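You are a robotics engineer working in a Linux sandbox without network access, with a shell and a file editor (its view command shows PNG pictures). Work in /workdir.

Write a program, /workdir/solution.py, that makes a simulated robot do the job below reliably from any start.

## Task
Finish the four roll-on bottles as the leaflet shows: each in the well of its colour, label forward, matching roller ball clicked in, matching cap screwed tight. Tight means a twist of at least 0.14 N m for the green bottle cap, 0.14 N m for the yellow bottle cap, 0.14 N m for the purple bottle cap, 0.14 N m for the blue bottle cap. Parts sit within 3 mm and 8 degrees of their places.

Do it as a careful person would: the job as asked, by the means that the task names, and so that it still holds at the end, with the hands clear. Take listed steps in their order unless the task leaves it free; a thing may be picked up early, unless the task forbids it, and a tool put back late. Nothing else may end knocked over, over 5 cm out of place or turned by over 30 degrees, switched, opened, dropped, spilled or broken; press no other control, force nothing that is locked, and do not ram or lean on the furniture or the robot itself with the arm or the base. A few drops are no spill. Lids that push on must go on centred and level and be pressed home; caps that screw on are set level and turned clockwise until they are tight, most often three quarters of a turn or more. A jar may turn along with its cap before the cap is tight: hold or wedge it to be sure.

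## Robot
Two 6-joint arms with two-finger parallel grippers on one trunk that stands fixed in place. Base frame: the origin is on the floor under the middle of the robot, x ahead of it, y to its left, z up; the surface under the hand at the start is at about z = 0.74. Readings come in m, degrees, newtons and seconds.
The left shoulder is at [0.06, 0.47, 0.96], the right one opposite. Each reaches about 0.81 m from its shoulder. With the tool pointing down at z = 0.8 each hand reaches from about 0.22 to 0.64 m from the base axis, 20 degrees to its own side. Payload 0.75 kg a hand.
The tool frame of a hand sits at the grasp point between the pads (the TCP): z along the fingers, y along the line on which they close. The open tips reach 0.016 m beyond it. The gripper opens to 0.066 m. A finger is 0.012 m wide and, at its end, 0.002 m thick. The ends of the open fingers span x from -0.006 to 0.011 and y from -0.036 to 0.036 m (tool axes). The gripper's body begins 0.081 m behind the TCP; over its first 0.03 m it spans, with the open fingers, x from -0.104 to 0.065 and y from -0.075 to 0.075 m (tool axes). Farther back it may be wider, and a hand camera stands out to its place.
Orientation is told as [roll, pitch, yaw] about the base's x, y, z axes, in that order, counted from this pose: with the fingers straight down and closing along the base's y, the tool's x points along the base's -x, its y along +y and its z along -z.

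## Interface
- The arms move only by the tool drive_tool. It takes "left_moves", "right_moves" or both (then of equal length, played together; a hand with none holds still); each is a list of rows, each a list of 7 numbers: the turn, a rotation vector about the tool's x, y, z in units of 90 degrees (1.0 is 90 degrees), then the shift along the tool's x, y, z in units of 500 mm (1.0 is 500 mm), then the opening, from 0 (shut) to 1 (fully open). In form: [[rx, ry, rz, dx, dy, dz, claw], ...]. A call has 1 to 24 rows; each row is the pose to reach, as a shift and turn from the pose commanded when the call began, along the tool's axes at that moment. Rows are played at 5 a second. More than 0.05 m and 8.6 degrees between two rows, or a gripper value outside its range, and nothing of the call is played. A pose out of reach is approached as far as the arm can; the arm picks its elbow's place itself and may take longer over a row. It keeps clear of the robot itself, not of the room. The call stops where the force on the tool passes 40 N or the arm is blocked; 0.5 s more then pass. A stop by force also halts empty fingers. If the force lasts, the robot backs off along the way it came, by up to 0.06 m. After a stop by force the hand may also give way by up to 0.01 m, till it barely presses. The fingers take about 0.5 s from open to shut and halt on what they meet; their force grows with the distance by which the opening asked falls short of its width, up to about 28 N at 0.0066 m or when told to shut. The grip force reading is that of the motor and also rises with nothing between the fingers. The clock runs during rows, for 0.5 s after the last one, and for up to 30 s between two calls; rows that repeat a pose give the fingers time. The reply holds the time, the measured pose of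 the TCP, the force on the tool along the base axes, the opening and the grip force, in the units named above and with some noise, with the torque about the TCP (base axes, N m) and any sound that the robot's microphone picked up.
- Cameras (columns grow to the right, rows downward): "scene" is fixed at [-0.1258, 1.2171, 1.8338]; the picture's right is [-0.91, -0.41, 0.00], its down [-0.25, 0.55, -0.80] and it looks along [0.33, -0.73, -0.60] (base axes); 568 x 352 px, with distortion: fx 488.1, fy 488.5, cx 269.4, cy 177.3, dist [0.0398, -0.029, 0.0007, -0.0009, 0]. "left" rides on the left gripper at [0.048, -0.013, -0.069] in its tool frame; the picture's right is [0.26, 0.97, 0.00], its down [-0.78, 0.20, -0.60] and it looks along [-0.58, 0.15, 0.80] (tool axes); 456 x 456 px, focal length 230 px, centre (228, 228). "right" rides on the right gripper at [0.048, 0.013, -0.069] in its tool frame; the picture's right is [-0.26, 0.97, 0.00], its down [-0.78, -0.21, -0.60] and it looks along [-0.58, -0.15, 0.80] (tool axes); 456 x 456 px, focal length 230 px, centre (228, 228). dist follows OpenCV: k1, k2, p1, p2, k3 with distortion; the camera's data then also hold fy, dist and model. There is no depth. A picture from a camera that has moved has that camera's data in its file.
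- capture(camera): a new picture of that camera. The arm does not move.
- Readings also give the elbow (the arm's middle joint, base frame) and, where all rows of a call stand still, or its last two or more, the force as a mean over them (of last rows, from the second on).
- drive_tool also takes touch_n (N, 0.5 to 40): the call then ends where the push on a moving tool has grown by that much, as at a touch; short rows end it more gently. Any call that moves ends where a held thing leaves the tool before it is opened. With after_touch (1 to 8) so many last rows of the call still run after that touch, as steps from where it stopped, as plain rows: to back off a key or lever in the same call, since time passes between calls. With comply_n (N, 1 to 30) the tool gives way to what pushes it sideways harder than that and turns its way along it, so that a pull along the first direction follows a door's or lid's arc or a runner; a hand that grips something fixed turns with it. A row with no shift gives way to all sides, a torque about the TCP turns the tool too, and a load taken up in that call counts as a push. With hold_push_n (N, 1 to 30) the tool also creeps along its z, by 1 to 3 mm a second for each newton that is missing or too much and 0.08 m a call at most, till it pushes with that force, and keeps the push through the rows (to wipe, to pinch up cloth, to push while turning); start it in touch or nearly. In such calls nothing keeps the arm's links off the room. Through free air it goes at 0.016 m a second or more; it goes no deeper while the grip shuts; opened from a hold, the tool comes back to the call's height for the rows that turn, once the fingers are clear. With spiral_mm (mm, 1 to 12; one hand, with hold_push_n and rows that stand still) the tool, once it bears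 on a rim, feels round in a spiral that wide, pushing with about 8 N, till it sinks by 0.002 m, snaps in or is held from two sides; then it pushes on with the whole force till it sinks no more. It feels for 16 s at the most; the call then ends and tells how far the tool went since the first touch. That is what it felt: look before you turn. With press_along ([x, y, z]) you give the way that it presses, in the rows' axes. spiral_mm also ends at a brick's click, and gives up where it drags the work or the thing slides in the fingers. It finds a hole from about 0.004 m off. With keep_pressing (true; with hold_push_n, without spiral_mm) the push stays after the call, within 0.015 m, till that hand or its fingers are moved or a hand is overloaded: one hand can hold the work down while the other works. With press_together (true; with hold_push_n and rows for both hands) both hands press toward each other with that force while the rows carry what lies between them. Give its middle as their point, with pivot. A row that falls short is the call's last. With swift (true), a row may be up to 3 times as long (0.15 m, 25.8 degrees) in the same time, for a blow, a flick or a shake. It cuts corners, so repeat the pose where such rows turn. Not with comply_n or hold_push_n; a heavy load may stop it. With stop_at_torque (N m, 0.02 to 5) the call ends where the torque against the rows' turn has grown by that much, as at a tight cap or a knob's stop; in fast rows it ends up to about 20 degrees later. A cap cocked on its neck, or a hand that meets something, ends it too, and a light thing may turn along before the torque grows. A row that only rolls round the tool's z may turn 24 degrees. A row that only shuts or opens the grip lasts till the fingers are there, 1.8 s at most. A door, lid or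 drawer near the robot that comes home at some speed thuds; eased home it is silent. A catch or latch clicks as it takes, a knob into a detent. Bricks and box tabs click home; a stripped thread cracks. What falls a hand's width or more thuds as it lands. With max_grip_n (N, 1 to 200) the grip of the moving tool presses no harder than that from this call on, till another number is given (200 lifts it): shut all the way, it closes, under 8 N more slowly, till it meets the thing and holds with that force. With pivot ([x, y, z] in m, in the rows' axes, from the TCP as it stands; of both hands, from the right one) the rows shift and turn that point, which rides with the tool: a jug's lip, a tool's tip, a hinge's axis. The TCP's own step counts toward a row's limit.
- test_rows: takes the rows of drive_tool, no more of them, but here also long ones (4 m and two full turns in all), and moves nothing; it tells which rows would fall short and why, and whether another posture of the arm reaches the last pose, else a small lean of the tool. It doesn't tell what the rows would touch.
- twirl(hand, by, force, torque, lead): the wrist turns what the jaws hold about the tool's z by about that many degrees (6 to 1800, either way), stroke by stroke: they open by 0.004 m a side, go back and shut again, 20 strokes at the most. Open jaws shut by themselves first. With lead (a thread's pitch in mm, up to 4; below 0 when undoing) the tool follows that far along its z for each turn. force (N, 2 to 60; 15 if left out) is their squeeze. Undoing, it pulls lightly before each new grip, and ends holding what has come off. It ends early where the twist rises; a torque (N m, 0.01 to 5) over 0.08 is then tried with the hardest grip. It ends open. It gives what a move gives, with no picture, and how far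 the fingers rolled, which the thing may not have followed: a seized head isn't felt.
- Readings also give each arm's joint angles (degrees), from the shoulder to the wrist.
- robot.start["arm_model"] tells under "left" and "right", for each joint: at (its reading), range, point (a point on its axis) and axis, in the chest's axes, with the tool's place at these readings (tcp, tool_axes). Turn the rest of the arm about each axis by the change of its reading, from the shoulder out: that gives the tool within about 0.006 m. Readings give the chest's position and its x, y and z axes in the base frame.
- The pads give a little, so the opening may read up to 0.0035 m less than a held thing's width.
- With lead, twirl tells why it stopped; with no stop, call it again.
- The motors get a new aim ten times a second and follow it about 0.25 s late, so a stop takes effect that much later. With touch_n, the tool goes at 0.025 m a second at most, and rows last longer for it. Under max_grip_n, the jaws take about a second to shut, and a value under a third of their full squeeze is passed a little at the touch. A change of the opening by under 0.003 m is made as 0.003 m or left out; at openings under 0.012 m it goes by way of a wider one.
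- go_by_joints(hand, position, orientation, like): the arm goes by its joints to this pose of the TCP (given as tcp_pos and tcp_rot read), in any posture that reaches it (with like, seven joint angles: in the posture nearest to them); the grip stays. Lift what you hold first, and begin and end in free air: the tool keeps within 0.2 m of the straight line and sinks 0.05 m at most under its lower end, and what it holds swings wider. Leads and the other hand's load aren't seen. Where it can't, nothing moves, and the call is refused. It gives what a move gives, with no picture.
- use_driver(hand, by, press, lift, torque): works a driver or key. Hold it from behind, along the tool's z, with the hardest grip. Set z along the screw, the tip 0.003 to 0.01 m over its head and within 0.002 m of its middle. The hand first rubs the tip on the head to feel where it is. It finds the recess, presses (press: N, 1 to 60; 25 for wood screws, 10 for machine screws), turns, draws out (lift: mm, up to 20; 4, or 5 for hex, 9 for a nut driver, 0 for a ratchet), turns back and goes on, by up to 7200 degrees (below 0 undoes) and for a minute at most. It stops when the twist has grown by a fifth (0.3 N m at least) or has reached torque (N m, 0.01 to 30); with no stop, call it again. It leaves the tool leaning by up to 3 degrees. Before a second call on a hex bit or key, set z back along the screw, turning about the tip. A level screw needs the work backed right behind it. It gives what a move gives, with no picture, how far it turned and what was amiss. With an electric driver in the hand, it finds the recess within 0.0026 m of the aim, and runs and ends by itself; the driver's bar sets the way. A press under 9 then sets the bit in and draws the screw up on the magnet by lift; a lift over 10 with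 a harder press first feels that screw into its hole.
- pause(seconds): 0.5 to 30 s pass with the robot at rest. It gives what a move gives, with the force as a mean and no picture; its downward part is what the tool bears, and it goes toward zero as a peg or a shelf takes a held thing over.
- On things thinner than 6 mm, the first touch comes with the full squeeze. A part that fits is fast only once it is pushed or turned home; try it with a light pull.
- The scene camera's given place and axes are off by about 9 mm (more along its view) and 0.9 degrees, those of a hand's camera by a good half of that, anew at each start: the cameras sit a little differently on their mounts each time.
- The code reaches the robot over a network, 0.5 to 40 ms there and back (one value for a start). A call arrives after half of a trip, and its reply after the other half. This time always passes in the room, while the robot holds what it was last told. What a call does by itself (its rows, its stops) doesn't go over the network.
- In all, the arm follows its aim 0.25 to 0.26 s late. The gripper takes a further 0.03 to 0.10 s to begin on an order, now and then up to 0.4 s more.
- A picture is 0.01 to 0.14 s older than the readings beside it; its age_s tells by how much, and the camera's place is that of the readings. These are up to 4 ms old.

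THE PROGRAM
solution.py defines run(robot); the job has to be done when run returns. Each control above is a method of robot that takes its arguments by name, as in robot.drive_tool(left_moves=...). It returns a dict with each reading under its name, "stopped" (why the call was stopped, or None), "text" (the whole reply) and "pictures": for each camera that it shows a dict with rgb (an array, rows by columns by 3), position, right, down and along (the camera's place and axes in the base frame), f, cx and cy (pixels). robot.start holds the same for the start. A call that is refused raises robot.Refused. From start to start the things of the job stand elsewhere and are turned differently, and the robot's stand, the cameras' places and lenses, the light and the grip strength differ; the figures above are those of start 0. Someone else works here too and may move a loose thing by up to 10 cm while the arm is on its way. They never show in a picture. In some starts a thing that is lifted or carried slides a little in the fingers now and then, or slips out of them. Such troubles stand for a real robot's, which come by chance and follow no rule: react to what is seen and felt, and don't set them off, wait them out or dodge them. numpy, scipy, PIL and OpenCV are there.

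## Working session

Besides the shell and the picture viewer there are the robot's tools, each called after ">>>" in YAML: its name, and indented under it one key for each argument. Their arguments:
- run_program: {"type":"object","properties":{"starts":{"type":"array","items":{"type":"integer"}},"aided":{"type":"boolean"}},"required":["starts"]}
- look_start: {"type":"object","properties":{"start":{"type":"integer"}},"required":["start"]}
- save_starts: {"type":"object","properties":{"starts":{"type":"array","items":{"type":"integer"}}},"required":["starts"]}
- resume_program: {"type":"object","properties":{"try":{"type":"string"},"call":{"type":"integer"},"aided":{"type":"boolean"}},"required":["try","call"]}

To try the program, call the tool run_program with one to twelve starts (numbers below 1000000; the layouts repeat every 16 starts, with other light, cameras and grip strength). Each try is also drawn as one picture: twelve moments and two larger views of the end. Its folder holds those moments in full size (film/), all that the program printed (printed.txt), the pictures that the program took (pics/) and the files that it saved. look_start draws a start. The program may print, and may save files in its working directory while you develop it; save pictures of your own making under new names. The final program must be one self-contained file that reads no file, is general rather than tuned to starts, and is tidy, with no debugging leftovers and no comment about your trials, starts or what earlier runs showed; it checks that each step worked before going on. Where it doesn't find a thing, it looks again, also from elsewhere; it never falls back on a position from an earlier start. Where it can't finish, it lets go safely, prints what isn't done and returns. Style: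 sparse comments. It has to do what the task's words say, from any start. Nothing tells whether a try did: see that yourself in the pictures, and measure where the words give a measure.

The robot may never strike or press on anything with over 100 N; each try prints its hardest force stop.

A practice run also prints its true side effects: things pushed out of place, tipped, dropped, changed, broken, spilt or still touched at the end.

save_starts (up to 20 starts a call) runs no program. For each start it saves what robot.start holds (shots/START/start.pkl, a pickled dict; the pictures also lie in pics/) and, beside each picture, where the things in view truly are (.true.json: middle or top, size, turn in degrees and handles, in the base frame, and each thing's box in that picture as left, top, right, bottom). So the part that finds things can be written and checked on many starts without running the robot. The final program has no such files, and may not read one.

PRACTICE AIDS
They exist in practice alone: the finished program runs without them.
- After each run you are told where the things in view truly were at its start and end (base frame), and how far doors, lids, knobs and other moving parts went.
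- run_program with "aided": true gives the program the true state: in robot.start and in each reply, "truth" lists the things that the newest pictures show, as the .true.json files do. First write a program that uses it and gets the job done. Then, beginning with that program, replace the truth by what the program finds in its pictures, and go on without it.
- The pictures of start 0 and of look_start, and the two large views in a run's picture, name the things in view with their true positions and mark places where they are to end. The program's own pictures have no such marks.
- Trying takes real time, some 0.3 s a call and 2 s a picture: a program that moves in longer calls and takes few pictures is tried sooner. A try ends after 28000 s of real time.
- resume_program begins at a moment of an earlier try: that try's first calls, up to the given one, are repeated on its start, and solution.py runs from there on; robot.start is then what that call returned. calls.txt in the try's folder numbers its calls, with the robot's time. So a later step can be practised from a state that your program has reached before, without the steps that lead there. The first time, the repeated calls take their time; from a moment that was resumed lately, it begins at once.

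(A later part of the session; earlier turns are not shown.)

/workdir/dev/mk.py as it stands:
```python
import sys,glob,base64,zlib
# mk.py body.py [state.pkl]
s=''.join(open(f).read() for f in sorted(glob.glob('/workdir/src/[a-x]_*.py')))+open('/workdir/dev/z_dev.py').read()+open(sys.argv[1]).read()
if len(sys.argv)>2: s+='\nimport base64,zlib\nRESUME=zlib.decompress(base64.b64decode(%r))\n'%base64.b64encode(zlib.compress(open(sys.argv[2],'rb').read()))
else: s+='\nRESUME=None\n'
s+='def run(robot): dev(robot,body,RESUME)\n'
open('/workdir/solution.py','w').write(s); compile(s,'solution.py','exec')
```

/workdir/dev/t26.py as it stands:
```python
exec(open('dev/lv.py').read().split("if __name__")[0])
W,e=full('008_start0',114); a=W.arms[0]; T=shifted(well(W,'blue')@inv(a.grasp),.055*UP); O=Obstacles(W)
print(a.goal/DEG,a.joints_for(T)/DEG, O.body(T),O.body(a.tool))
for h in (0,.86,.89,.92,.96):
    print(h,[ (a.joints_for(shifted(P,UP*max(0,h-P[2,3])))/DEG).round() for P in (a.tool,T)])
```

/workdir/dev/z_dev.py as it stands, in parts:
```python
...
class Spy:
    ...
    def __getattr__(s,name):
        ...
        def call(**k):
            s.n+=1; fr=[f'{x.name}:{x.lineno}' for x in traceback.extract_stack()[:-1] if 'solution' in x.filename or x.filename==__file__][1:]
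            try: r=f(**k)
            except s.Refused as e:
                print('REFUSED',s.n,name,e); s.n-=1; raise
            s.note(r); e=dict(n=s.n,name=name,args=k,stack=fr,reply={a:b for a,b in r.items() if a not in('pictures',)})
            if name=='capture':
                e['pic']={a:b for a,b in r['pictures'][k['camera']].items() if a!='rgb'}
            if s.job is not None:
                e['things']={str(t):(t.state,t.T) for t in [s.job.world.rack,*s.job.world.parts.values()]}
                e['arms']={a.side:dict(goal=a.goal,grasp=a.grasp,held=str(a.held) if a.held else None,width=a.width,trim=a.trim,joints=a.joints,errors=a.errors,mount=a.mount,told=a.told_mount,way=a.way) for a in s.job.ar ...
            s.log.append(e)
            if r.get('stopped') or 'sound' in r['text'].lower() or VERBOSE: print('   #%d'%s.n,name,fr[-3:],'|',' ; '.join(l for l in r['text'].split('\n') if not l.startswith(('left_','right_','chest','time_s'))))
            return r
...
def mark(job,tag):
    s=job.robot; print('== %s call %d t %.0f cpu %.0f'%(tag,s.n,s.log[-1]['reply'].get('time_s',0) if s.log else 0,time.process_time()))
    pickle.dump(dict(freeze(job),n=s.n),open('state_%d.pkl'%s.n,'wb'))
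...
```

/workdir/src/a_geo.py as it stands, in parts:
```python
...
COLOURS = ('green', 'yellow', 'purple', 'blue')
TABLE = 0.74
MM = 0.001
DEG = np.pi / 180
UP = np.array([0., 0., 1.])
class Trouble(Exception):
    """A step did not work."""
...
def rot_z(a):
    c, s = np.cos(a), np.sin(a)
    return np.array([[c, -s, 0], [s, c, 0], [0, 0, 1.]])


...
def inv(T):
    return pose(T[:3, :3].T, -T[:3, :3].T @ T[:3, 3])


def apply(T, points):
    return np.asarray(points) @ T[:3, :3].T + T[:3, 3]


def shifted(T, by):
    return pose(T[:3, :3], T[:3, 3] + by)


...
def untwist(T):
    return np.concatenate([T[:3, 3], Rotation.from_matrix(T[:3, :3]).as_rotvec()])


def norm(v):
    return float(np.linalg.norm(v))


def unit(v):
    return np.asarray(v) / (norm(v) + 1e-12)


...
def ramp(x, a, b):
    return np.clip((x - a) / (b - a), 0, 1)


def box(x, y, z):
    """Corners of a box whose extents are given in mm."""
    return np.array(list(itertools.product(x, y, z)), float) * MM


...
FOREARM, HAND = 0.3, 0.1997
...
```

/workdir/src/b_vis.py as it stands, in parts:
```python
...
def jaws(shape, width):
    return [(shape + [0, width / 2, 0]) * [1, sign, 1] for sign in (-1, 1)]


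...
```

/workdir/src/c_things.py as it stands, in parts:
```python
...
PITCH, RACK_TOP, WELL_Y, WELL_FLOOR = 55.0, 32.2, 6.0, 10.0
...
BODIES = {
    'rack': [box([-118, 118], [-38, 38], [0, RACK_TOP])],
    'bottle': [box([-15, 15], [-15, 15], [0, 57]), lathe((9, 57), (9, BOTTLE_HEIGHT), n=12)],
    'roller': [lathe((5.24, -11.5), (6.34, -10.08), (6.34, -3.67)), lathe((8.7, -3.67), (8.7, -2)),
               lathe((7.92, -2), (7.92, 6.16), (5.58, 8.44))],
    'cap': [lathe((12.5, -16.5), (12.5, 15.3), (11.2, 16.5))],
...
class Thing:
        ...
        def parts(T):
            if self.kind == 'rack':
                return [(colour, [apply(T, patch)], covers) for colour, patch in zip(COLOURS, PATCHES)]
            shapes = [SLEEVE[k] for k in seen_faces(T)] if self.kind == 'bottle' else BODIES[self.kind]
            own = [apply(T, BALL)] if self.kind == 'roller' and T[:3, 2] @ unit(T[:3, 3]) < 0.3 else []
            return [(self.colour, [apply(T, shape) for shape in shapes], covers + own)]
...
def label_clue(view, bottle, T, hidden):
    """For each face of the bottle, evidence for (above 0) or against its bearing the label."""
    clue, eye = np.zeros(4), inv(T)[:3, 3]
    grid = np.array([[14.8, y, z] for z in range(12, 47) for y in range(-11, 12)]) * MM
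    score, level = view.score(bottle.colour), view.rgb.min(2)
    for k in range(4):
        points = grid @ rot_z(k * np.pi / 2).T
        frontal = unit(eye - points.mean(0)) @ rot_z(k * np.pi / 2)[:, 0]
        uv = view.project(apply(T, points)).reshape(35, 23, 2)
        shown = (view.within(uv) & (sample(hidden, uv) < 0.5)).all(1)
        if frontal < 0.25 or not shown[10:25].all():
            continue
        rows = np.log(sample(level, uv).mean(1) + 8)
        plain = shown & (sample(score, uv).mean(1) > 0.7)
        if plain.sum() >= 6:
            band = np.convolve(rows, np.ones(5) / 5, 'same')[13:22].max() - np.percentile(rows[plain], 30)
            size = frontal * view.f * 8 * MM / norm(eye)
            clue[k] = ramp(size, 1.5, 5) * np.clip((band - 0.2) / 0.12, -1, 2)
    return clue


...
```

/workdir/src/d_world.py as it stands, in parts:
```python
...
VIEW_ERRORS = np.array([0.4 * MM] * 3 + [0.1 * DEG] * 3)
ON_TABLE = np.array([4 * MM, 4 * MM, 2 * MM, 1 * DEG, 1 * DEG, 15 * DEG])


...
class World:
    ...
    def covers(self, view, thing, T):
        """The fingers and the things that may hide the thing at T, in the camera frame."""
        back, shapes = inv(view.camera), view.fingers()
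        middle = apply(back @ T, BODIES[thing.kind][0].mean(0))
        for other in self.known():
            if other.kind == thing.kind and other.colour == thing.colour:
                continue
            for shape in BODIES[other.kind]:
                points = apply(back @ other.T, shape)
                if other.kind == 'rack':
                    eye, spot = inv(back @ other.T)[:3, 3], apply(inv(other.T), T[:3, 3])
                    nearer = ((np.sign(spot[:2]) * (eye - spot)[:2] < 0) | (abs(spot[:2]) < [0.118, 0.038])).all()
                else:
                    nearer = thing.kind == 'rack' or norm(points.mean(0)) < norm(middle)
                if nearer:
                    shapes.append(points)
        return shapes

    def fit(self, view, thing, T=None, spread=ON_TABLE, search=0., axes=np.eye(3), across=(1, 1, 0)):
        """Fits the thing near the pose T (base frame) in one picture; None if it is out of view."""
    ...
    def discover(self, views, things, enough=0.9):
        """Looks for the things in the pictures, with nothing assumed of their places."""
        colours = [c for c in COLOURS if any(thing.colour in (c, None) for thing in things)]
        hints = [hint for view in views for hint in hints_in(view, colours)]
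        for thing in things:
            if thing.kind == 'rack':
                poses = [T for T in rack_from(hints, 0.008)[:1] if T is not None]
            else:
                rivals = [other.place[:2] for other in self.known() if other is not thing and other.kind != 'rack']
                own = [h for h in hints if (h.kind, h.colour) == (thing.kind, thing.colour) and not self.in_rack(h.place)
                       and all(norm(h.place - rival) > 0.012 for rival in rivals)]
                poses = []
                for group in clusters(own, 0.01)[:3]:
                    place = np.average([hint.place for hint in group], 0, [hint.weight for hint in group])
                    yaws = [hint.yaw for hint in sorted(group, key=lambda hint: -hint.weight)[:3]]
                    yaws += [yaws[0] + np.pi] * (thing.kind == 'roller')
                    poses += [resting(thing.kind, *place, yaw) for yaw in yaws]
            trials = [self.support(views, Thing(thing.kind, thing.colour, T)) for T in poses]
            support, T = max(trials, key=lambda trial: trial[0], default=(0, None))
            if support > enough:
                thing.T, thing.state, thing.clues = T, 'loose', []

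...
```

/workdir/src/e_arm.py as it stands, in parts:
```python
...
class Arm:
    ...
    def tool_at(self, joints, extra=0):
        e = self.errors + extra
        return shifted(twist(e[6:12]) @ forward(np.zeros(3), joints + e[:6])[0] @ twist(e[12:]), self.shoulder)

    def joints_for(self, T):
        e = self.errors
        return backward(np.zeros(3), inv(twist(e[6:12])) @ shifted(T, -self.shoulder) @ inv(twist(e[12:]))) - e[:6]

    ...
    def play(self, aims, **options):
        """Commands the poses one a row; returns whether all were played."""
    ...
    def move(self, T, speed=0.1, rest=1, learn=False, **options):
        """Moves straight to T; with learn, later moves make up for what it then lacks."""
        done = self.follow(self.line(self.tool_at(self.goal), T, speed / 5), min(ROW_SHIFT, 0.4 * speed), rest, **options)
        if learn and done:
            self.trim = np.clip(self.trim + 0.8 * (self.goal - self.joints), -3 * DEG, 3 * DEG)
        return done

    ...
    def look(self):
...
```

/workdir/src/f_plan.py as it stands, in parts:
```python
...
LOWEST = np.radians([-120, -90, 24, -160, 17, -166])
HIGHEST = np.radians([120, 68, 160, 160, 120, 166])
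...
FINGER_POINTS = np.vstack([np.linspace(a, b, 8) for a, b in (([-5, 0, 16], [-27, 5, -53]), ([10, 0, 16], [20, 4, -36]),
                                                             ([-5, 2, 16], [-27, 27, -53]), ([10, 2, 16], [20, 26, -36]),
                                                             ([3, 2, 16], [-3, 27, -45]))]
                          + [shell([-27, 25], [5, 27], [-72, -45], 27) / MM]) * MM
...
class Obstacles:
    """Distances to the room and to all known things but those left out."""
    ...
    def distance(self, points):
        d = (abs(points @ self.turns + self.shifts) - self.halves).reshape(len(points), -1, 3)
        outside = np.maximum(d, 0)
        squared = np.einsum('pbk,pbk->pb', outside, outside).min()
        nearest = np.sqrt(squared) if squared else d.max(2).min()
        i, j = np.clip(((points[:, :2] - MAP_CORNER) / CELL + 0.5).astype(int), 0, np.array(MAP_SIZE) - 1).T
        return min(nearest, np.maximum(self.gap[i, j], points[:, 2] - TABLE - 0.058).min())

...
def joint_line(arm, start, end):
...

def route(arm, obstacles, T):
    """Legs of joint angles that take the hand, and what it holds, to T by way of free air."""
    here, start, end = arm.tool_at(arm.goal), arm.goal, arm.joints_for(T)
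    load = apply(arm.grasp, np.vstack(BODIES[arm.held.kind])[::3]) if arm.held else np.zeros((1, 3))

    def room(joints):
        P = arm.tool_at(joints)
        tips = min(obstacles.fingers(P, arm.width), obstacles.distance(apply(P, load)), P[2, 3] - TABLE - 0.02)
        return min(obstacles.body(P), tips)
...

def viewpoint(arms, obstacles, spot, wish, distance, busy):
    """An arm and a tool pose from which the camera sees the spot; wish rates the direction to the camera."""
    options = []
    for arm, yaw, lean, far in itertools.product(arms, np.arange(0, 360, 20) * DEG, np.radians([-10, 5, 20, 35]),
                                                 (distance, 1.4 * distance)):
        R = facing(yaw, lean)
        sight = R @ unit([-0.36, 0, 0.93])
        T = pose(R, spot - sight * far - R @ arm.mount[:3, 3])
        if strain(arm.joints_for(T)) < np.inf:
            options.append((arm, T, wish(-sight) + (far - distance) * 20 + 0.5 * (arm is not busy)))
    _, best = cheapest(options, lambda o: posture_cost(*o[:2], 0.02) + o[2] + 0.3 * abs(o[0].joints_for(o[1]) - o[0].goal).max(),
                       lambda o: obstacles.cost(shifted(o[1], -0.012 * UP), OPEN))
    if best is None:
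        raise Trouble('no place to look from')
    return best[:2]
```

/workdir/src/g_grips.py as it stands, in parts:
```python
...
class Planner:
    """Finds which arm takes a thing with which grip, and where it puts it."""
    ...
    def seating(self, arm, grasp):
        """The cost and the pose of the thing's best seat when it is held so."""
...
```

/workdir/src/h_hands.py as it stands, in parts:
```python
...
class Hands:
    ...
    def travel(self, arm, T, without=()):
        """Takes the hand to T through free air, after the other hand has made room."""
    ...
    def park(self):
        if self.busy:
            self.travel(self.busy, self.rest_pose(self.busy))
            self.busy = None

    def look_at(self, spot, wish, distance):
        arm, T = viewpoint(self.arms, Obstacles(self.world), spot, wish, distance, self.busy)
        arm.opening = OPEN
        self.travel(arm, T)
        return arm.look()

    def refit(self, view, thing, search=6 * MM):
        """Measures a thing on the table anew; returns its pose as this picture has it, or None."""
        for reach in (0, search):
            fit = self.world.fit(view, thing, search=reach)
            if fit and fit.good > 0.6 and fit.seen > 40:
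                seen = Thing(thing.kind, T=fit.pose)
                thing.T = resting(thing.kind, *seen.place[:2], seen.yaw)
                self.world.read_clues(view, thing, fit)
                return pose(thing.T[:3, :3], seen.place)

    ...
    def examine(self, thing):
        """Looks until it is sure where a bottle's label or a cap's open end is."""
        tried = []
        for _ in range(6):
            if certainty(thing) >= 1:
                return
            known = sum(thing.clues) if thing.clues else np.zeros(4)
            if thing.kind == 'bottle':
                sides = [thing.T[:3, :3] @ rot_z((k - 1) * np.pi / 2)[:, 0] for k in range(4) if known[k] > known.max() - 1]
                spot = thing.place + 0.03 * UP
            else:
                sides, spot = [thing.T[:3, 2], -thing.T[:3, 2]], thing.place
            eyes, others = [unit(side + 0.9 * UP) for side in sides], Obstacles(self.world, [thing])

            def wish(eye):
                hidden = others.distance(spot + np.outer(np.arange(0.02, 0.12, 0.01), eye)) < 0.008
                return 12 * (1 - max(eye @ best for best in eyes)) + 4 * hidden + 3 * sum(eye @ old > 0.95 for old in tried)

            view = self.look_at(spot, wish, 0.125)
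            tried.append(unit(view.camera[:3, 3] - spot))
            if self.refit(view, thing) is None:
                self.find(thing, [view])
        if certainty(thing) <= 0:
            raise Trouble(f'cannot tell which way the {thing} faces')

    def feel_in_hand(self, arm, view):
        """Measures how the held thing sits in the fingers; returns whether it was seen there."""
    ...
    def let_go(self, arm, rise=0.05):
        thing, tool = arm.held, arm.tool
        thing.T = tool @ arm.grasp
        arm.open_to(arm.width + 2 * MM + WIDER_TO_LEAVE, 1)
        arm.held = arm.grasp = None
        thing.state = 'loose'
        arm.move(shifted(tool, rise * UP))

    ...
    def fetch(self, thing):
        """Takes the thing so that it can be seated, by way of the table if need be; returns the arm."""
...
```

```bash
cd /workdir && python3 - <<'E'
s=open('src/f_plan.py').read()
a=s.index("def route("); b=s.index("def viewpoint(")
s=s[:a]+'''def raised(arm, T, height, inward):
    """Joint angles with the hand lifted from T to the height, and drawn toward the shoulder if need be."""
    toward = unit((arm.shoulder - T[:3, 3] + HAND * T[:3, 2]) * [1, 1, 0])
    for drawn in np.arange(inward, 0.3, 0.005):
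        joints = arm.joints_for(shifted(T, UP * max(0, height - T[2, 3]) + drawn * toward))
        if joints[2] > LOWEST[2]:
            break
    return np.clip(joints, LOWEST - 5 * DEG, HIGHEST + 2 * DEG)


def route(arm, obstacles, T):
    """Legs of joint angles that take the hand, and what it holds, to T by way of free air."""
    here, start, end = arm.tool_at(arm.goal), arm.goal, arm.joints_for(T)
    load = apply(arm.grasp, np.vstack(BODIES[arm.held.kind])[::3]) if arm.held else np.zeros((1, 3))

    def room(P):
        points = np.vstack([apply(P, load), *apply(P, np.array(jaws(FINGER_POINTS, max(arm.width, arm.opening))))])
        return min(obstacles.body(P), obstacles.distance(points), points[:, 2].min() - TABLE)

    def slack(joints):
        P = arm.tool_at(joints)
        away = [untwist(inv(E) @ P) for E in (here, T)]
        needed = [free - 0.002 + 0.25 * (norm(x[:3]) + 0.03 * norm(x[3:])) for free, x in zip(ends, away)]
        return room(P) - min(0.022, *needed)

    ends, best = (room(here), room(T)), (-0.014, None)
    for height, inward in sorted(itertools.product((0, 0.86, 0.89, 0.92, 0.96, 1.), (0, 0.05, 0.11)),
                                 key=lambda o: max(o[0], 0.85) + 1.5 * o[1]):
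        stops = [start, raised(arm, here, height, inward), raised(arm, T, height, inward), end]
        if inward:
            stops[1:3] = [raised(arm, here, min(height, 0.89), 0), *stops[1:3], raised(arm, T, min(height, 0.89), 0)]
        stops = stops[:1] + [b for a, b in zip(stops, stops[1:-1]) if min(abs(b - a).max(), abs(b - end).max()) > DEG] + [end]
        legs = [joint_line(arm, a, b) for a, b in zip(stops, stops[1:])]
        worst = min(slack(q) for a, leg in zip(stops, legs) for b in [[a] + leg] for p, n in zip(b, leg) for q in ((p + n) / 2, n))
        if worst > best[0]:
            best = (worst, legs)
        if worst >= 0:
            break
    if best[1] is None:
        raise Trouble('no free way for the arm')
    return best[1]


'''+s[b:]
s=s.replace("worst = min(slack(q) for a, leg in zip(stops, legs) for b in [[a] + leg] for p, n in zip(b, leg) for q in ((p + n) / 2, n))",
"path = [start] + sum(legs, [])\n        worst = min(min(slack((a + b) / 2), slack(b)) for a, b in zip(path, path[1:]))")
open('src/f_plan.py','w').write(s)

s=open('src/h_hands.py').read()
a=s.index("            known = sum(thing.clues)"); b=s.index("            view = self.look_at(spot, wish, 0.125)")
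s=s[:a]+'''            if thing.kind == 'bottle':
                sides, spot = [thing.T[:3, :3] @ rot_z((k - 1) * np.pi / 2)[:, 0] for k in range(4)], thing.place + 0.03 * UP
                odds = np.exp(2 * sum(thing.clues, np.zeros(4)))
            else:
                sides, spot, odds = [thing.T[:3, 2], -thing.T[:3, 2]], thing.place, np.ones(2)
            others = Obstacles(self.world, [thing])

            def wish(eye):
                gain = odds @ ramp(np.array(sides) @ eye, 0.25, 0.5 if thing.kind == 'bottle' else 0.75) / odds.max()
                hidden = others.distance(spot + np.outer(np.arange(0.02, 0.12, 0.01), eye)) < 0.008
                return 5 * (2 - gain) + 5 * hidden + 3 * sum(eye @ old > 0.9 for old in tried)

'''+s[b:]
open('src/h_hands.py','w').write(s)

s=open('src/d_world.py').read()
s=s.replace("""                thing.T, thing.state, thing.clues = T, 'loose', []""","""                if thing.T is None or norm(thing.place - T[:3, 3]) > 3 * MM:
                    thing.T, thing.clues = T, []
                thing.state = 'loose'""")
s=s.replace("ON_TABLE = np.array([4 * MM, 4 * MM, 2 * MM, 1 * DEG, 1 * DEG, 15 * DEG])","ON_TABLE = np.array([4 * MM, 4 * MM, 2 * MM, 1 * DEG, 1 * DEG, 15 * DEG])\nCLOSE_UP = np.array([4 * MM, 4 * MM, 0.5 * MM, 0.4 * DEG, 0.4 * DEG, 15 * DEG])")
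s=s.replace("""            for shape in BODIES[other.kind]:
                points""","""            if other.kind == 'rack' and thing.kind == 'bottle' and thing.state == 'fitted':
                shapes.append(apply(back @ T, box([-15, 15], [-15, 15], [0, RACK_TOP - WELL_FLOOR])))
                continue
            for shape in BODIES[other.kind]:
                points""")
open('src/d_world.py','w').write(s)
s=open('src/h_hands.py').read()
s=s.replace("fit = self.world.fit(view, thing, search=reach)","fit = self.world.fit(view, thing, spread=CLOSE_UP, search=reach)")
open('src/h_hands.py','w').write(s)
s=open('src/c_things.py').read()
s=s.replace("np.clip((band - 0.2) / 0.12, -1, 2)","np.clip((band - 0.2) / 0.1, -1.3, 2)")
open('src/c_things.py','w').write(s)
E
cat >> dev/t26.py <<'E'
a.opening=0; t0=time.time(); legs=route(a,O,T); print([len(l) for l in legs],[a.tool_at(l[-1])[:3,3] for l in legs],time.time()-t0)
E
python3 dev/t26.py | tail -1
cat > dev/b2.py <<'E'
def tr(job,name):
    t=job.robot.truth.get(name); return t and (t['centre'],t['yaw'],t['tilt'],t['foot_top_z'])
def show(job,arm,tag,ref):
    T=arm.tool@arm.grasp if arm.held else arm.tool
    print(tag,job.robot.n,'d',(T[:3,3]-ref[:3,3])/MM,'F',arm.force,'w %.1f'%(arm.width/MM))
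def body(job):
    global VERBOSE
    W=job.world
    for n,c in enumerate(COLOURS):
        r=W.parts['roller',c]; b=W.parts['bottle',c]
        arm=job.fetch(r); g0=arm.grasp
        _,seat=Planner.seating(type('P',(),dict(world=W,thing=r,above=Obstacles(W,[r,b])))(),arm,arm.grasp)
        job.travel(arm,shifted(seat@inv(arm.grasp),.035*UP))
        v=arm.look(); ok=job.feel_in_hand(arm,v); print(c,'in hand',ok,untwist(arm.grasp@inv(g0))[3:]/DEG,(arm.grasp-g0)[:3,3]/MM,'lean',np.arccos(-arm.tool[2,2])/DEG*np.sign(-arm.tool[2,0]))
        tool=seat@inv(arm.grasp)
        arm.move(shifted(tool,.022*UP),learn=True); arm.move(shifted(tool,.012*UP),.04,learn=True); show(job,arm,'over',seat)
        mark(job,c+' roller over')
        v=arm.look(); print(tr(job,c+' roller ball insert'),tr(job,c+' roll-on bottle'))
        VERBOSE=True
        if n%2==0:
            arm.move(shifted(tool,.005*UP),.03); show(job,arm,'down',seat)
            arm.move(shifted(tool,.001*UP),.03); show(job,arm,'down',seat); arm.look()
        down=[float(x) for x in arm.aim[:3,:3].T@-UP]
        arm.play([arm.aim]*10,hold_push_n=15,spiral_mm=4,press_along=down); show(job,arm,'spiral',seat)
        VERBOSE=False
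        arm.look(); print(tr(job,c+' roller ball insert'),tr(job,c+' roll-on bottle'))
        job.let_go(arm); r.state='fitted'; r.T=seat
        arm.look(); print(tr(job,c+' roller ball insert'),tr(job,c+' roll-on bottle'))
        mark(job,c+' roller')
    job.park()
E
python3 dev/mk.py dev/b2.py runs/008_start1/state_184.pkl
```

```text
[3, 6, 2] [array([0.56, 0.16, 0.92]), array([ 0.47, -0.03,  0.92]), array([ 0.48, -0.03,  0.85])] 0.05638551712036133
```

>>> resume_program:
  try: "008_start1"
  call: 184
  aided: true

```text
start 1: the program ran to its end; ended at 407 s after 54 calls; force stops 0; side effects: ro roller2 is still touched; picture: runs/009_start1/film.png
truly, at the start (base frame, m): bottle rack middle [0.455, -0.058, 0.756], turned -90.0 degrees; green roll-on bottle middle [0.34, -0.043, 0.777], turned -12.0 degrees; yellow roll-on bottle middle [0.675, 0.22, 0.777], turned -41.0 degrees; purple roll-on bottle middle [0.439, 0.229, 0.777], turned 44.0 degrees; blue roll-on bottle middle [0.333, 0.198, 0.777], turned 49.0 degrees; green roller ball insert middle [0.394, 0.175, 0.748], turned 129.0 degrees; green bottle cap middle [0.352, -0.246, 0.752], turned -87.0 degrees; yellow roller ball insert middle [0.545, 0.189, 0.749], turned -134.0 degrees; yellow bottle cap middle [0.545, -0.249, 0.752], turned -145.0 degrees; purple roller ball insert middle [0.457, -0.228, 0.749], turned 107.0 degrees; purple bottle cap middle [0.298, -0.302, 0.752], turned 123.0 degrees; blue roller ball insert middle [0.529, 0.103, 0.748], turned 83.0 degrees; blue bottle cap middle [0.316, 0.04, 0.752], turned 19.0 degrees; warmer chimney middle [0.34, -0.42, 0.767], turned -90.0 degrees; brass collar middle [0.435, -0.385, 0.747], turned -90.0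 degrees; melting cup middle [0.54, -0.415, 0.762], turned -90.0 degrees
truly, at the end (base frame, m): bottle rack middle [0.455, -0.058, 0.756], turned -90.0 degrees; green roll-on bottle middle [0.46, 0.025, 0.787], turned -90.0 degrees; yellow roll-on bottle middle [0.46, -0.03, 0.787], turned -90.0 degrees; purple roll-on bottle middle [0.462, -0.085, 0.787], turned -90.0 degrees; blue roll-on bottle middle [0.462, -0.14, 0.787], turned -90.0 degrees; green roller ball insert middle [0.46, 0.025, 0.829], turned 162.0 degrees; green bottle cap middle [0.352, -0.246, 0.752], turned -87.0 degrees; yellow roller ball insert middle [0.46, -0.03, 0.829], turned 179.0 degrees; yellow bottle cap middle [0.545, -0.249, 0.752], turned -145.0 degrees; purple roller ball insert middle [0.461, -0.226, 0.792], turned 155.0 degrees; purple bottle cap middle [0.298, -0.302, 0.752], turned 123.0 degrees; blue roller ball insert middle [0.529, 0.103, 0.748], turned 83.0 degrees; blue bottle cap middle [0.316, 0.04, 0.752], turned 19.0 degrees; brass collar middle [0.435, -0.385, 0.747], turned -90.0 degrees; roller holder middle [0.575, -0.04, 0.746], turned -90.0 degrees; melting cup middle [0.54, -0.415, 0.762], turned -90.0 degrees
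green in hand True [ 0.1  0.6 -0.1] [ 0.8 -0.   2.2] lean 58.827917962808655
over 198 d [-0.3  0.4 11.4] F [0.1 0.3 2. ] w 14.3
== green roller over call 198 t 324 cpu 1
([0.459, 0.024, 0.839], 164.0, 0, [0.828, 0.851]) ([0.46, 0.024, 0.787], -90.0, 0, [0.75, 0.824])
   #200 drive_tool ['move:875', 'follow:868', 'play:839'] | left joints allow a turn about the tool's z of: [290.0, -60.0]
down 200 d [-0.2  0.8  4.3] F [-0.4 -0.6  1.4] w 14.3
   #201 drive_tool ['move:875', 'follow:868', 'play:839'] | left joints allow a turn about the tool's z of: [290.0, -60.0]
down 201 d [-0.2  0.9  0.7] F [-0.9  2.5  3.2] w 14.3
   #202 capture ['dev:1506', 'body:1530', 'look:885'] | taken
   #203 drive_tool ['dev:1506', 'body:1532', 'play:839'] | left joints allow a turn about the tool's z of: [290.0, -50.0] ; the left tool went since the first touch: [-0.0016, 0.0009, -0.0004]
spiral 203 d [-0.9  0.9  0.4] F [ 3.5 -3.6 10.1] w 14.3
([0.459, 0.025, 0.829], 163.0, 1, [0.817, 0.84]) ([0.459, 0.025, 0.787], -90.0, 1, [0.75, 0.824])
([0.46, 0.025, 0.829], 162.0, 0, [0.817, 0.84]) ([0.46, 0.025, 0.787], -90.0, 0, [0.75, 0.824])
== green roller call 207 t 0 cpu 1
yellow in hand True [-0.1 -0.8  0.3] [ 0.3 -0.  -0.7] lean 70.53831793122185
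over 222 d [-0.5 -0.1 11.6] F [-3.6  5.2  1.8] w 14.5
== yellow roller over call 222 t 370 cpu 2
([0.459, -0.031, 0.84], -180.0, 2, [0.828, 0.852]) ([0.461, -0.03, 0.787], -89.0, 0, [0.75, 0.824])
   #224 drive_tool ['dev:1506', 'body:1532', 'play:839'] | left joints allow a turn about the tool's z of: [290.0, -50.0] ; the left tool went since the first touch: [-0.0015, -0.0016, -0.0005]
spiral 224 d [ 1.2 -3.7  0.7] F [ 0.8 -0.5 10.3] w 14.5
([0.461, -0.035, 0.829], 179.0, 2, [0.817, 0.841]) ([0.46, -0.032, 0.788], -90.0, 4, [0.75, 0.826])
([0.46, -0.03, 0.829], 179.0, 0, [0.817, 0.84]) ([0.46, -0.03, 0.787], -90.0, 0, [0.75, 0.824])
== yellow roller call 228 t 0 cpu 2
Traceback (most recent call last):
  File "solution.py", line 1506, in dev
    s.job=job; body(job)
               ~~~~^^^^^
  File "solution.py", line 1521, in body
    job.travel(arm,shifted(seat@inv(arm.grasp),.035*UP))
                           ~~~~^~~~~~~~~~~~~~~
ValueError: matmul: Input operand 0 does not have enough dimensions (has 0, gufunc core with signature (n?,k),(k,m?)->(n?,m?) requires 1)
```

```bash
cd /workdir && python3 dev/lv.py 009_start1 185 240 | cut -c1-160; python3 dev/lv.py 009_start1 185 240 p; cat runs/009_start1/calls.txt | tail -5
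```

```text
185 r fetch/take/travel/park/travel 15 t306 p [ 269.8 -450.6  279.5] err [-0.3 -0.6 -0.4] 0.4 F [3.3 0.8 1.6] Tz 0.01 w40.1 g0 
186 l fetch/take/travel 14 t310 p [400.8 189.5  63.8] err [ 1.4  0.1 -0.1] 0.5 F [-3.4  1.1  2.4] Tz -0.12 w66.0 g0 
187 LOOK left fetch/take/look
188 l fetch/take/move 3 t311 p [401.4 188.8  39.1] err [ 1.5 -0.5  0.2] 0.4 F [-2.7  1.2  2.4] Tz -0.09 w30.0 g0 
189 l fetch/take/move 3 t312 p [399.1 189.   21.6] err [-0.7 -0.3 -0.3] 0.4 F [-1.7  1.   2.5] Tz -0.12 w30.0 g0 
190 l fetch/take/move 2 t313 p [400.9 188.3  14.8] err [ 1.1 -0.9  0.9] 0.2 F [-2.4  1.4  1.8] Tz -0.10 w30.0 g0 
191 l fetch/take/open_to 1 t314 p [400.7 188.5  13.7] err [ 0.9 -0.8 -0.2] 0.1 F [-4.6  0.8  1.5] Tz 0.04 w15.8 g33 
192 l fetch/take/move 4 t315 p [399.4 190.2  52. ] err [-0.5  0.9 -1.9] 0.4 F [ 4.1 -2.5 -3.6] Tz 0.11 w15.8 g33 
193 LOOK left fetch/take/look
194 l travel 24 t321 p [451.9  27.6 132.9] err [-2.8 -1.  -1.5] 0.5 F [-0.1  0.4  1.2] Tz 0.07 w14.3 g33 
195 l travel 2 t322 p [451.9  27.9 132. ] err [-2.8 -0.7 -2.3] 0.6 F [-0.6  1.2  1.5] Tz 0.00 w14.3 g32 
196 LOOK left look
197 l move 2 t323 p [452.4  29.2 121.3] err [-0.7  0.7 -1.8] 0.4 F [ 0.1 -0.1  1.9] Tz -0.10 w14.3 g33 
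198 l move 3 t324 p [452.7  28.9 112.6] err [-0.4  0.3 -0.5] 0.4 F [0.1 0.3 2. ] Tz 0.11 w14.3 g33 
199 LOOK left look
200 l move 3 t325 p [452.8  29.4 105.4] err [-0.3  0.8 -0.6] 0.1 F [-0.4 -0.6  1.4] Tz 0.11 w14.3 g33 
201 l move 2 t326 p [452.7  29.5 101.8] err [-0.4  0.9 -0.2] 0.3 F [-0.9  2.5  3.2] Tz 0.09 w14.3 g33 
202 LOOK left look
203 l  10 t343 p [451.7  29.7 101.4] err [-1.4  1.1 -0.7] 1.8 F [ 3.5 -3.6 10.1] Tz 0.09 w14.3 g33 
204 LOOK left look
205 l let_go/open_to 1 t344 p [445.3  30.3  92.4] err [-6.5  0.6 -8.9] 1.4 F [-0.1 -0.6  0.7] Tz 0.05 w25.3 g0 
206 l let_go/move 4 t346 p [444.5  30.8 131.9] err [ -6.9   1.  -19.9] 2.8 F [ 0.8  0.5 -3.7] Tz -0.13 w25.3 g0 
207 LOOK left look
208 l fetch/take/travel 24 t352 p [529.4 188.1 132.4] err [ -6.5   0.8 -17.5] 2.2 F [-2.8  1.2  0.9] Tz 0.04 w66.0 g0 
209 l fetch/take/travel/regain_step 0 t352 p [534.1 187.3 138.6] err [ -1.8   0.1 -11.3] 1.4 F [-1.5  1.3 -1.4] Tz -0.04 w66.0 g0 
210 l fetch/take/travel 5 t354 p [535.7 188.4  64.6] err [-0.2  1.1 -0.4] 0.2 F [ 1.2 -0.6  1.7] Tz 0.04 w66.0 g0 
211 LOOK left fetch/take/look
212 l fetch/take/move 3 t355 p [537.  186.5  40.1] err [ 0.5 -0.2  0. ] 0.3 F [-3.7  3.9  1. ] Tz 0.06 w30.0 g0 
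213 l fetch/take/move 3 t356 p [537.1 187.4  23.4] err [0.7 0.7 0.3] 0.3 F [-5.2  4.1  2.1] Tz 0.04 w30.0 g0 
214 l fetch/take/move 3 t357 p [536.6 186.6  15.6] err [ 0.2 -0.1  0.5] 0.3 F [-4.5  3.2  1.4] Tz 0.08 w30.0 g0 
215 l fetch/take/open_to 1 t358 p [536.9 185.3  15. ] err [ 0.4 -1.4 -0.1] 0.2 F [-0.7  0.1  0.9] Tz 0.04 w14.5 g34 
216 l fetch/take/move 4 t360 p [535.7 186.   54.3] err [-0.7 -0.7 -0.8] 0.1 F [ 0.8 -1.5 -3.6] Tz -0.08 w14.5 g33 
217 LOOK left fetch/take/look
218 l travel 24 t365 p [477.5  10.5 146.9] err [24.  37.2 13. ] 22.5 F [-0.2 -1.6  1.5] Tz 0.18 w14.5 g32 
219 l travel 8 t367 p [453.  -27.1 132.9] err [-0.6 -0.4 -1. ] 0.3 F [-2.5  6.4  0.8] Tz 0.07 w14.5 g33 
220 LOOK left look
221 l move 2 t368 p [454.  -27.2 120.1] err [-0.4 -0.6 -0.9] 0.2 F [-3.2  6.4  1.7] Tz 0.11 w14.5 g33 
222 l move 3 t370 p [453.8 -26.7 110.8] err [-0.6 -0.  -0.2] 0.3 F [-3.6  5.2  1.8] Tz 0.17 w14.5 g33 
223 LOOK left look
224 l  10 t388 p [455.2 -29.9  99.6] err [  0.7  -3.3 -11.4] 2.5 F [ 0.8 -0.5 10.3] Tz 0.11 w14.5 g33 
225 LOOK left look
226 l let_go/open_to 1 t389 p [454.2 -30.3  98.5] err [-1.1 -0.3 -1. ] 0.4 F [0.3 0.  8.6] Tz 0.05 w25.7 g1 
227 l let_go/move 4 t390 p [446.7 -28.7 125.9] err [ -7.9   1.  -24.3] 2.6 F [ 2.6 -6.5 -3.9] Tz -0.17 w25.4 g0 
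228 LOOK left look
229 l fetch/take/travel/park/travel/regain_step 0 t392 p [451.3 -27.3 142.2] err [-3.3  2.4 -8. ] 1.0 F [ 0.7 -1.8 -3.1] Tz -0.13 w25.4 g0 
230 l fetch/take/travel/park/travel 24 t397 p [270.4 450.1 280. ] err [0.3 0.1 0.1] 0.3 F [ 4.  -0.8  1.4] Tz 0.04 w25.4 g0 
231 r fetch/take/travel 17 t401 p [ 458.7 -211.8   65.3] err [ 1.   2.2 -0.3] 0.3 F [-4.7 -2.4  0.9] Tz -0.05 w66.0 g0 
232 LOOK right fetch/take/look
233 r fetch/take/move 3 t402 p [ 455.8 -213.6   40.4] err [-1.6  0.5 -0.3] 0.3 F [0.2 0.4 1.8] Tz -0.05 w30.0 g0 
234 r fetch/take/move 3 t403 p [ 456.5 -214.1   23.7] err [-0.9  0.1  0.1] 0.3 F [ 1.5 -0.3  1.6] Tz -0.03 w30.0 g0 
235 r fetch/take/move 2 t404 p [ 455.9 -214.5   14.5] err [-1.5 -0.4 -1.2] 0.5 F [-3.1 -1.5  5.1] Tz -0.02 w29.9 g0 
236 r fetch/take/open_to 1 t405 p [ 456.8 -214.3   14.4] err [-0.6 -0.1 -1.3] 0.1 F [-2.7 -1.2  6.3] Tz 0.04 w14.4 g33 
237 r fetch/take/move 4 t407 p [ 460.  -212.3   56.4] err [2.6 1.8 0.7] 0.5 F [ 0.9  1.6 -3.8] Tz 0.01 w14.4 g33 
238 LOOK right fetch/take/look
234 403.2 s drive_tool
235 404.2 s drive_tool
236 405.3 s drive_tool
237 406.7 s drive_tool
238 406.7 s capture
```

View /workdir/v/a.png

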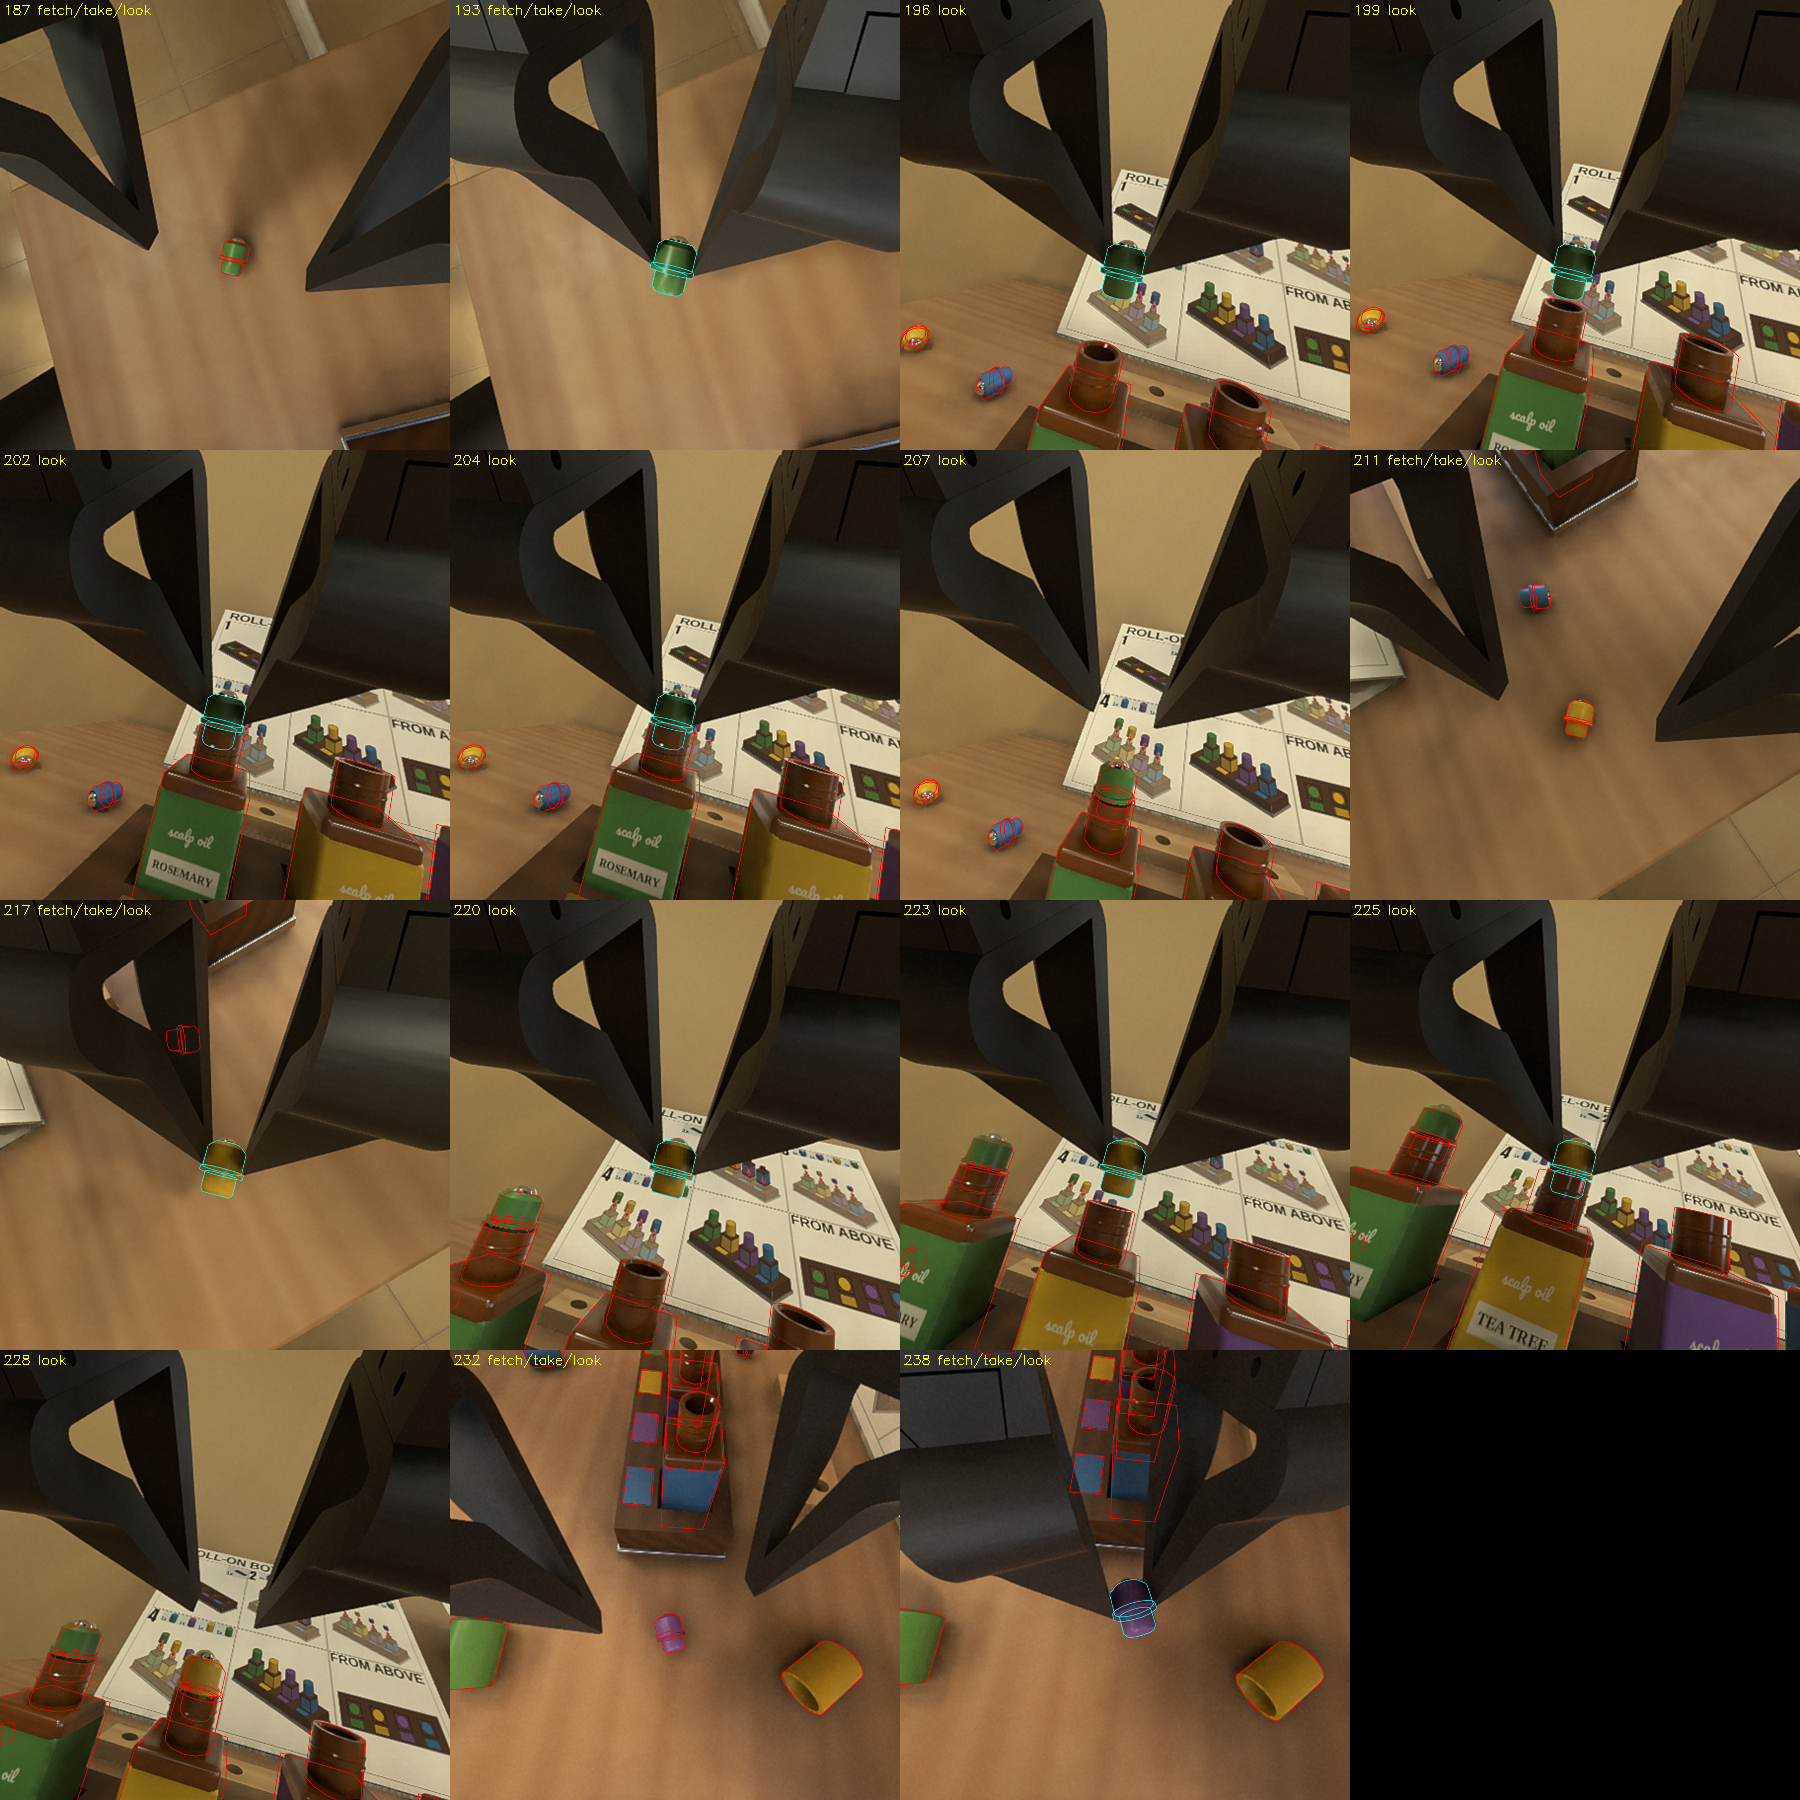

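```bash
cd /workdir && cat >> dev/z_dev.py <<'E'
def tr(job,name):
    t=job.robot.truth.get(name); return t and (t['centre'],t['yaw'],t['tilt'],t['foot_top_z'])
def show(job,arm,tag,ref):
    T=arm.tool@arm.grasp if arm.held else arm.tool
    print(tag,'#%d'%job.robot.n,'d',(T[:3,3]-ref[:3,3])/MM,'r',Rotation.from_matrix(T[:3,:3]@ref[:3,:3].T).as_rotvec()/DEG,'F',arm.force,'T',(arm.torque*100).round(),'w %.1f'%(arm.width/MM))
E
sed -i "s/if not l.startswith(('left_','right_','chest','time_s'))/if not l.startswith(('left_','right_','chest','time_s','left joints','right joints'))/" dev/z_dev.py
cat > dev/b3.py <<'E'
def body(job):
    global VERBOSE
    W=job.world; c='green'; r=W.parts['roller',c]; arm=job.busy
    tool=shifted(arm.tool_at(arm.goal),-.012*UP); seat=tool@arm.grasp
    VERBOSE=True
    for d in (5,0,-4,-8,-12,-16,-20,-24,-28,-32,-36,-40):
        ok=arm.move(shifted(tool,d*MM*UP),.03); show(job,arm,'down %d'%d,seat)
        if d%8==0: arm.look(); print(tr(job,c+' roller ball insert'),tr(job,c+' roll-on bottle'))
        if not ok or 'click' in arm.reply['text']: print(arm.reply['text']); break
    arm.look(); print(tr(job,c+' roller ball insert'),tr(job,c+' roll-on bottle'))
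    arm.move(tool); show(job,arm,'back',seat)
    job.let_go(arm); arm.look(); print(tr(job,c+' roller ball insert'),tr(job,c+' roll-on bottle'))
E
python3 dev/mk.py dev/b3.py runs/009_start1/state_198.pkl
```

```text
(no output)
```

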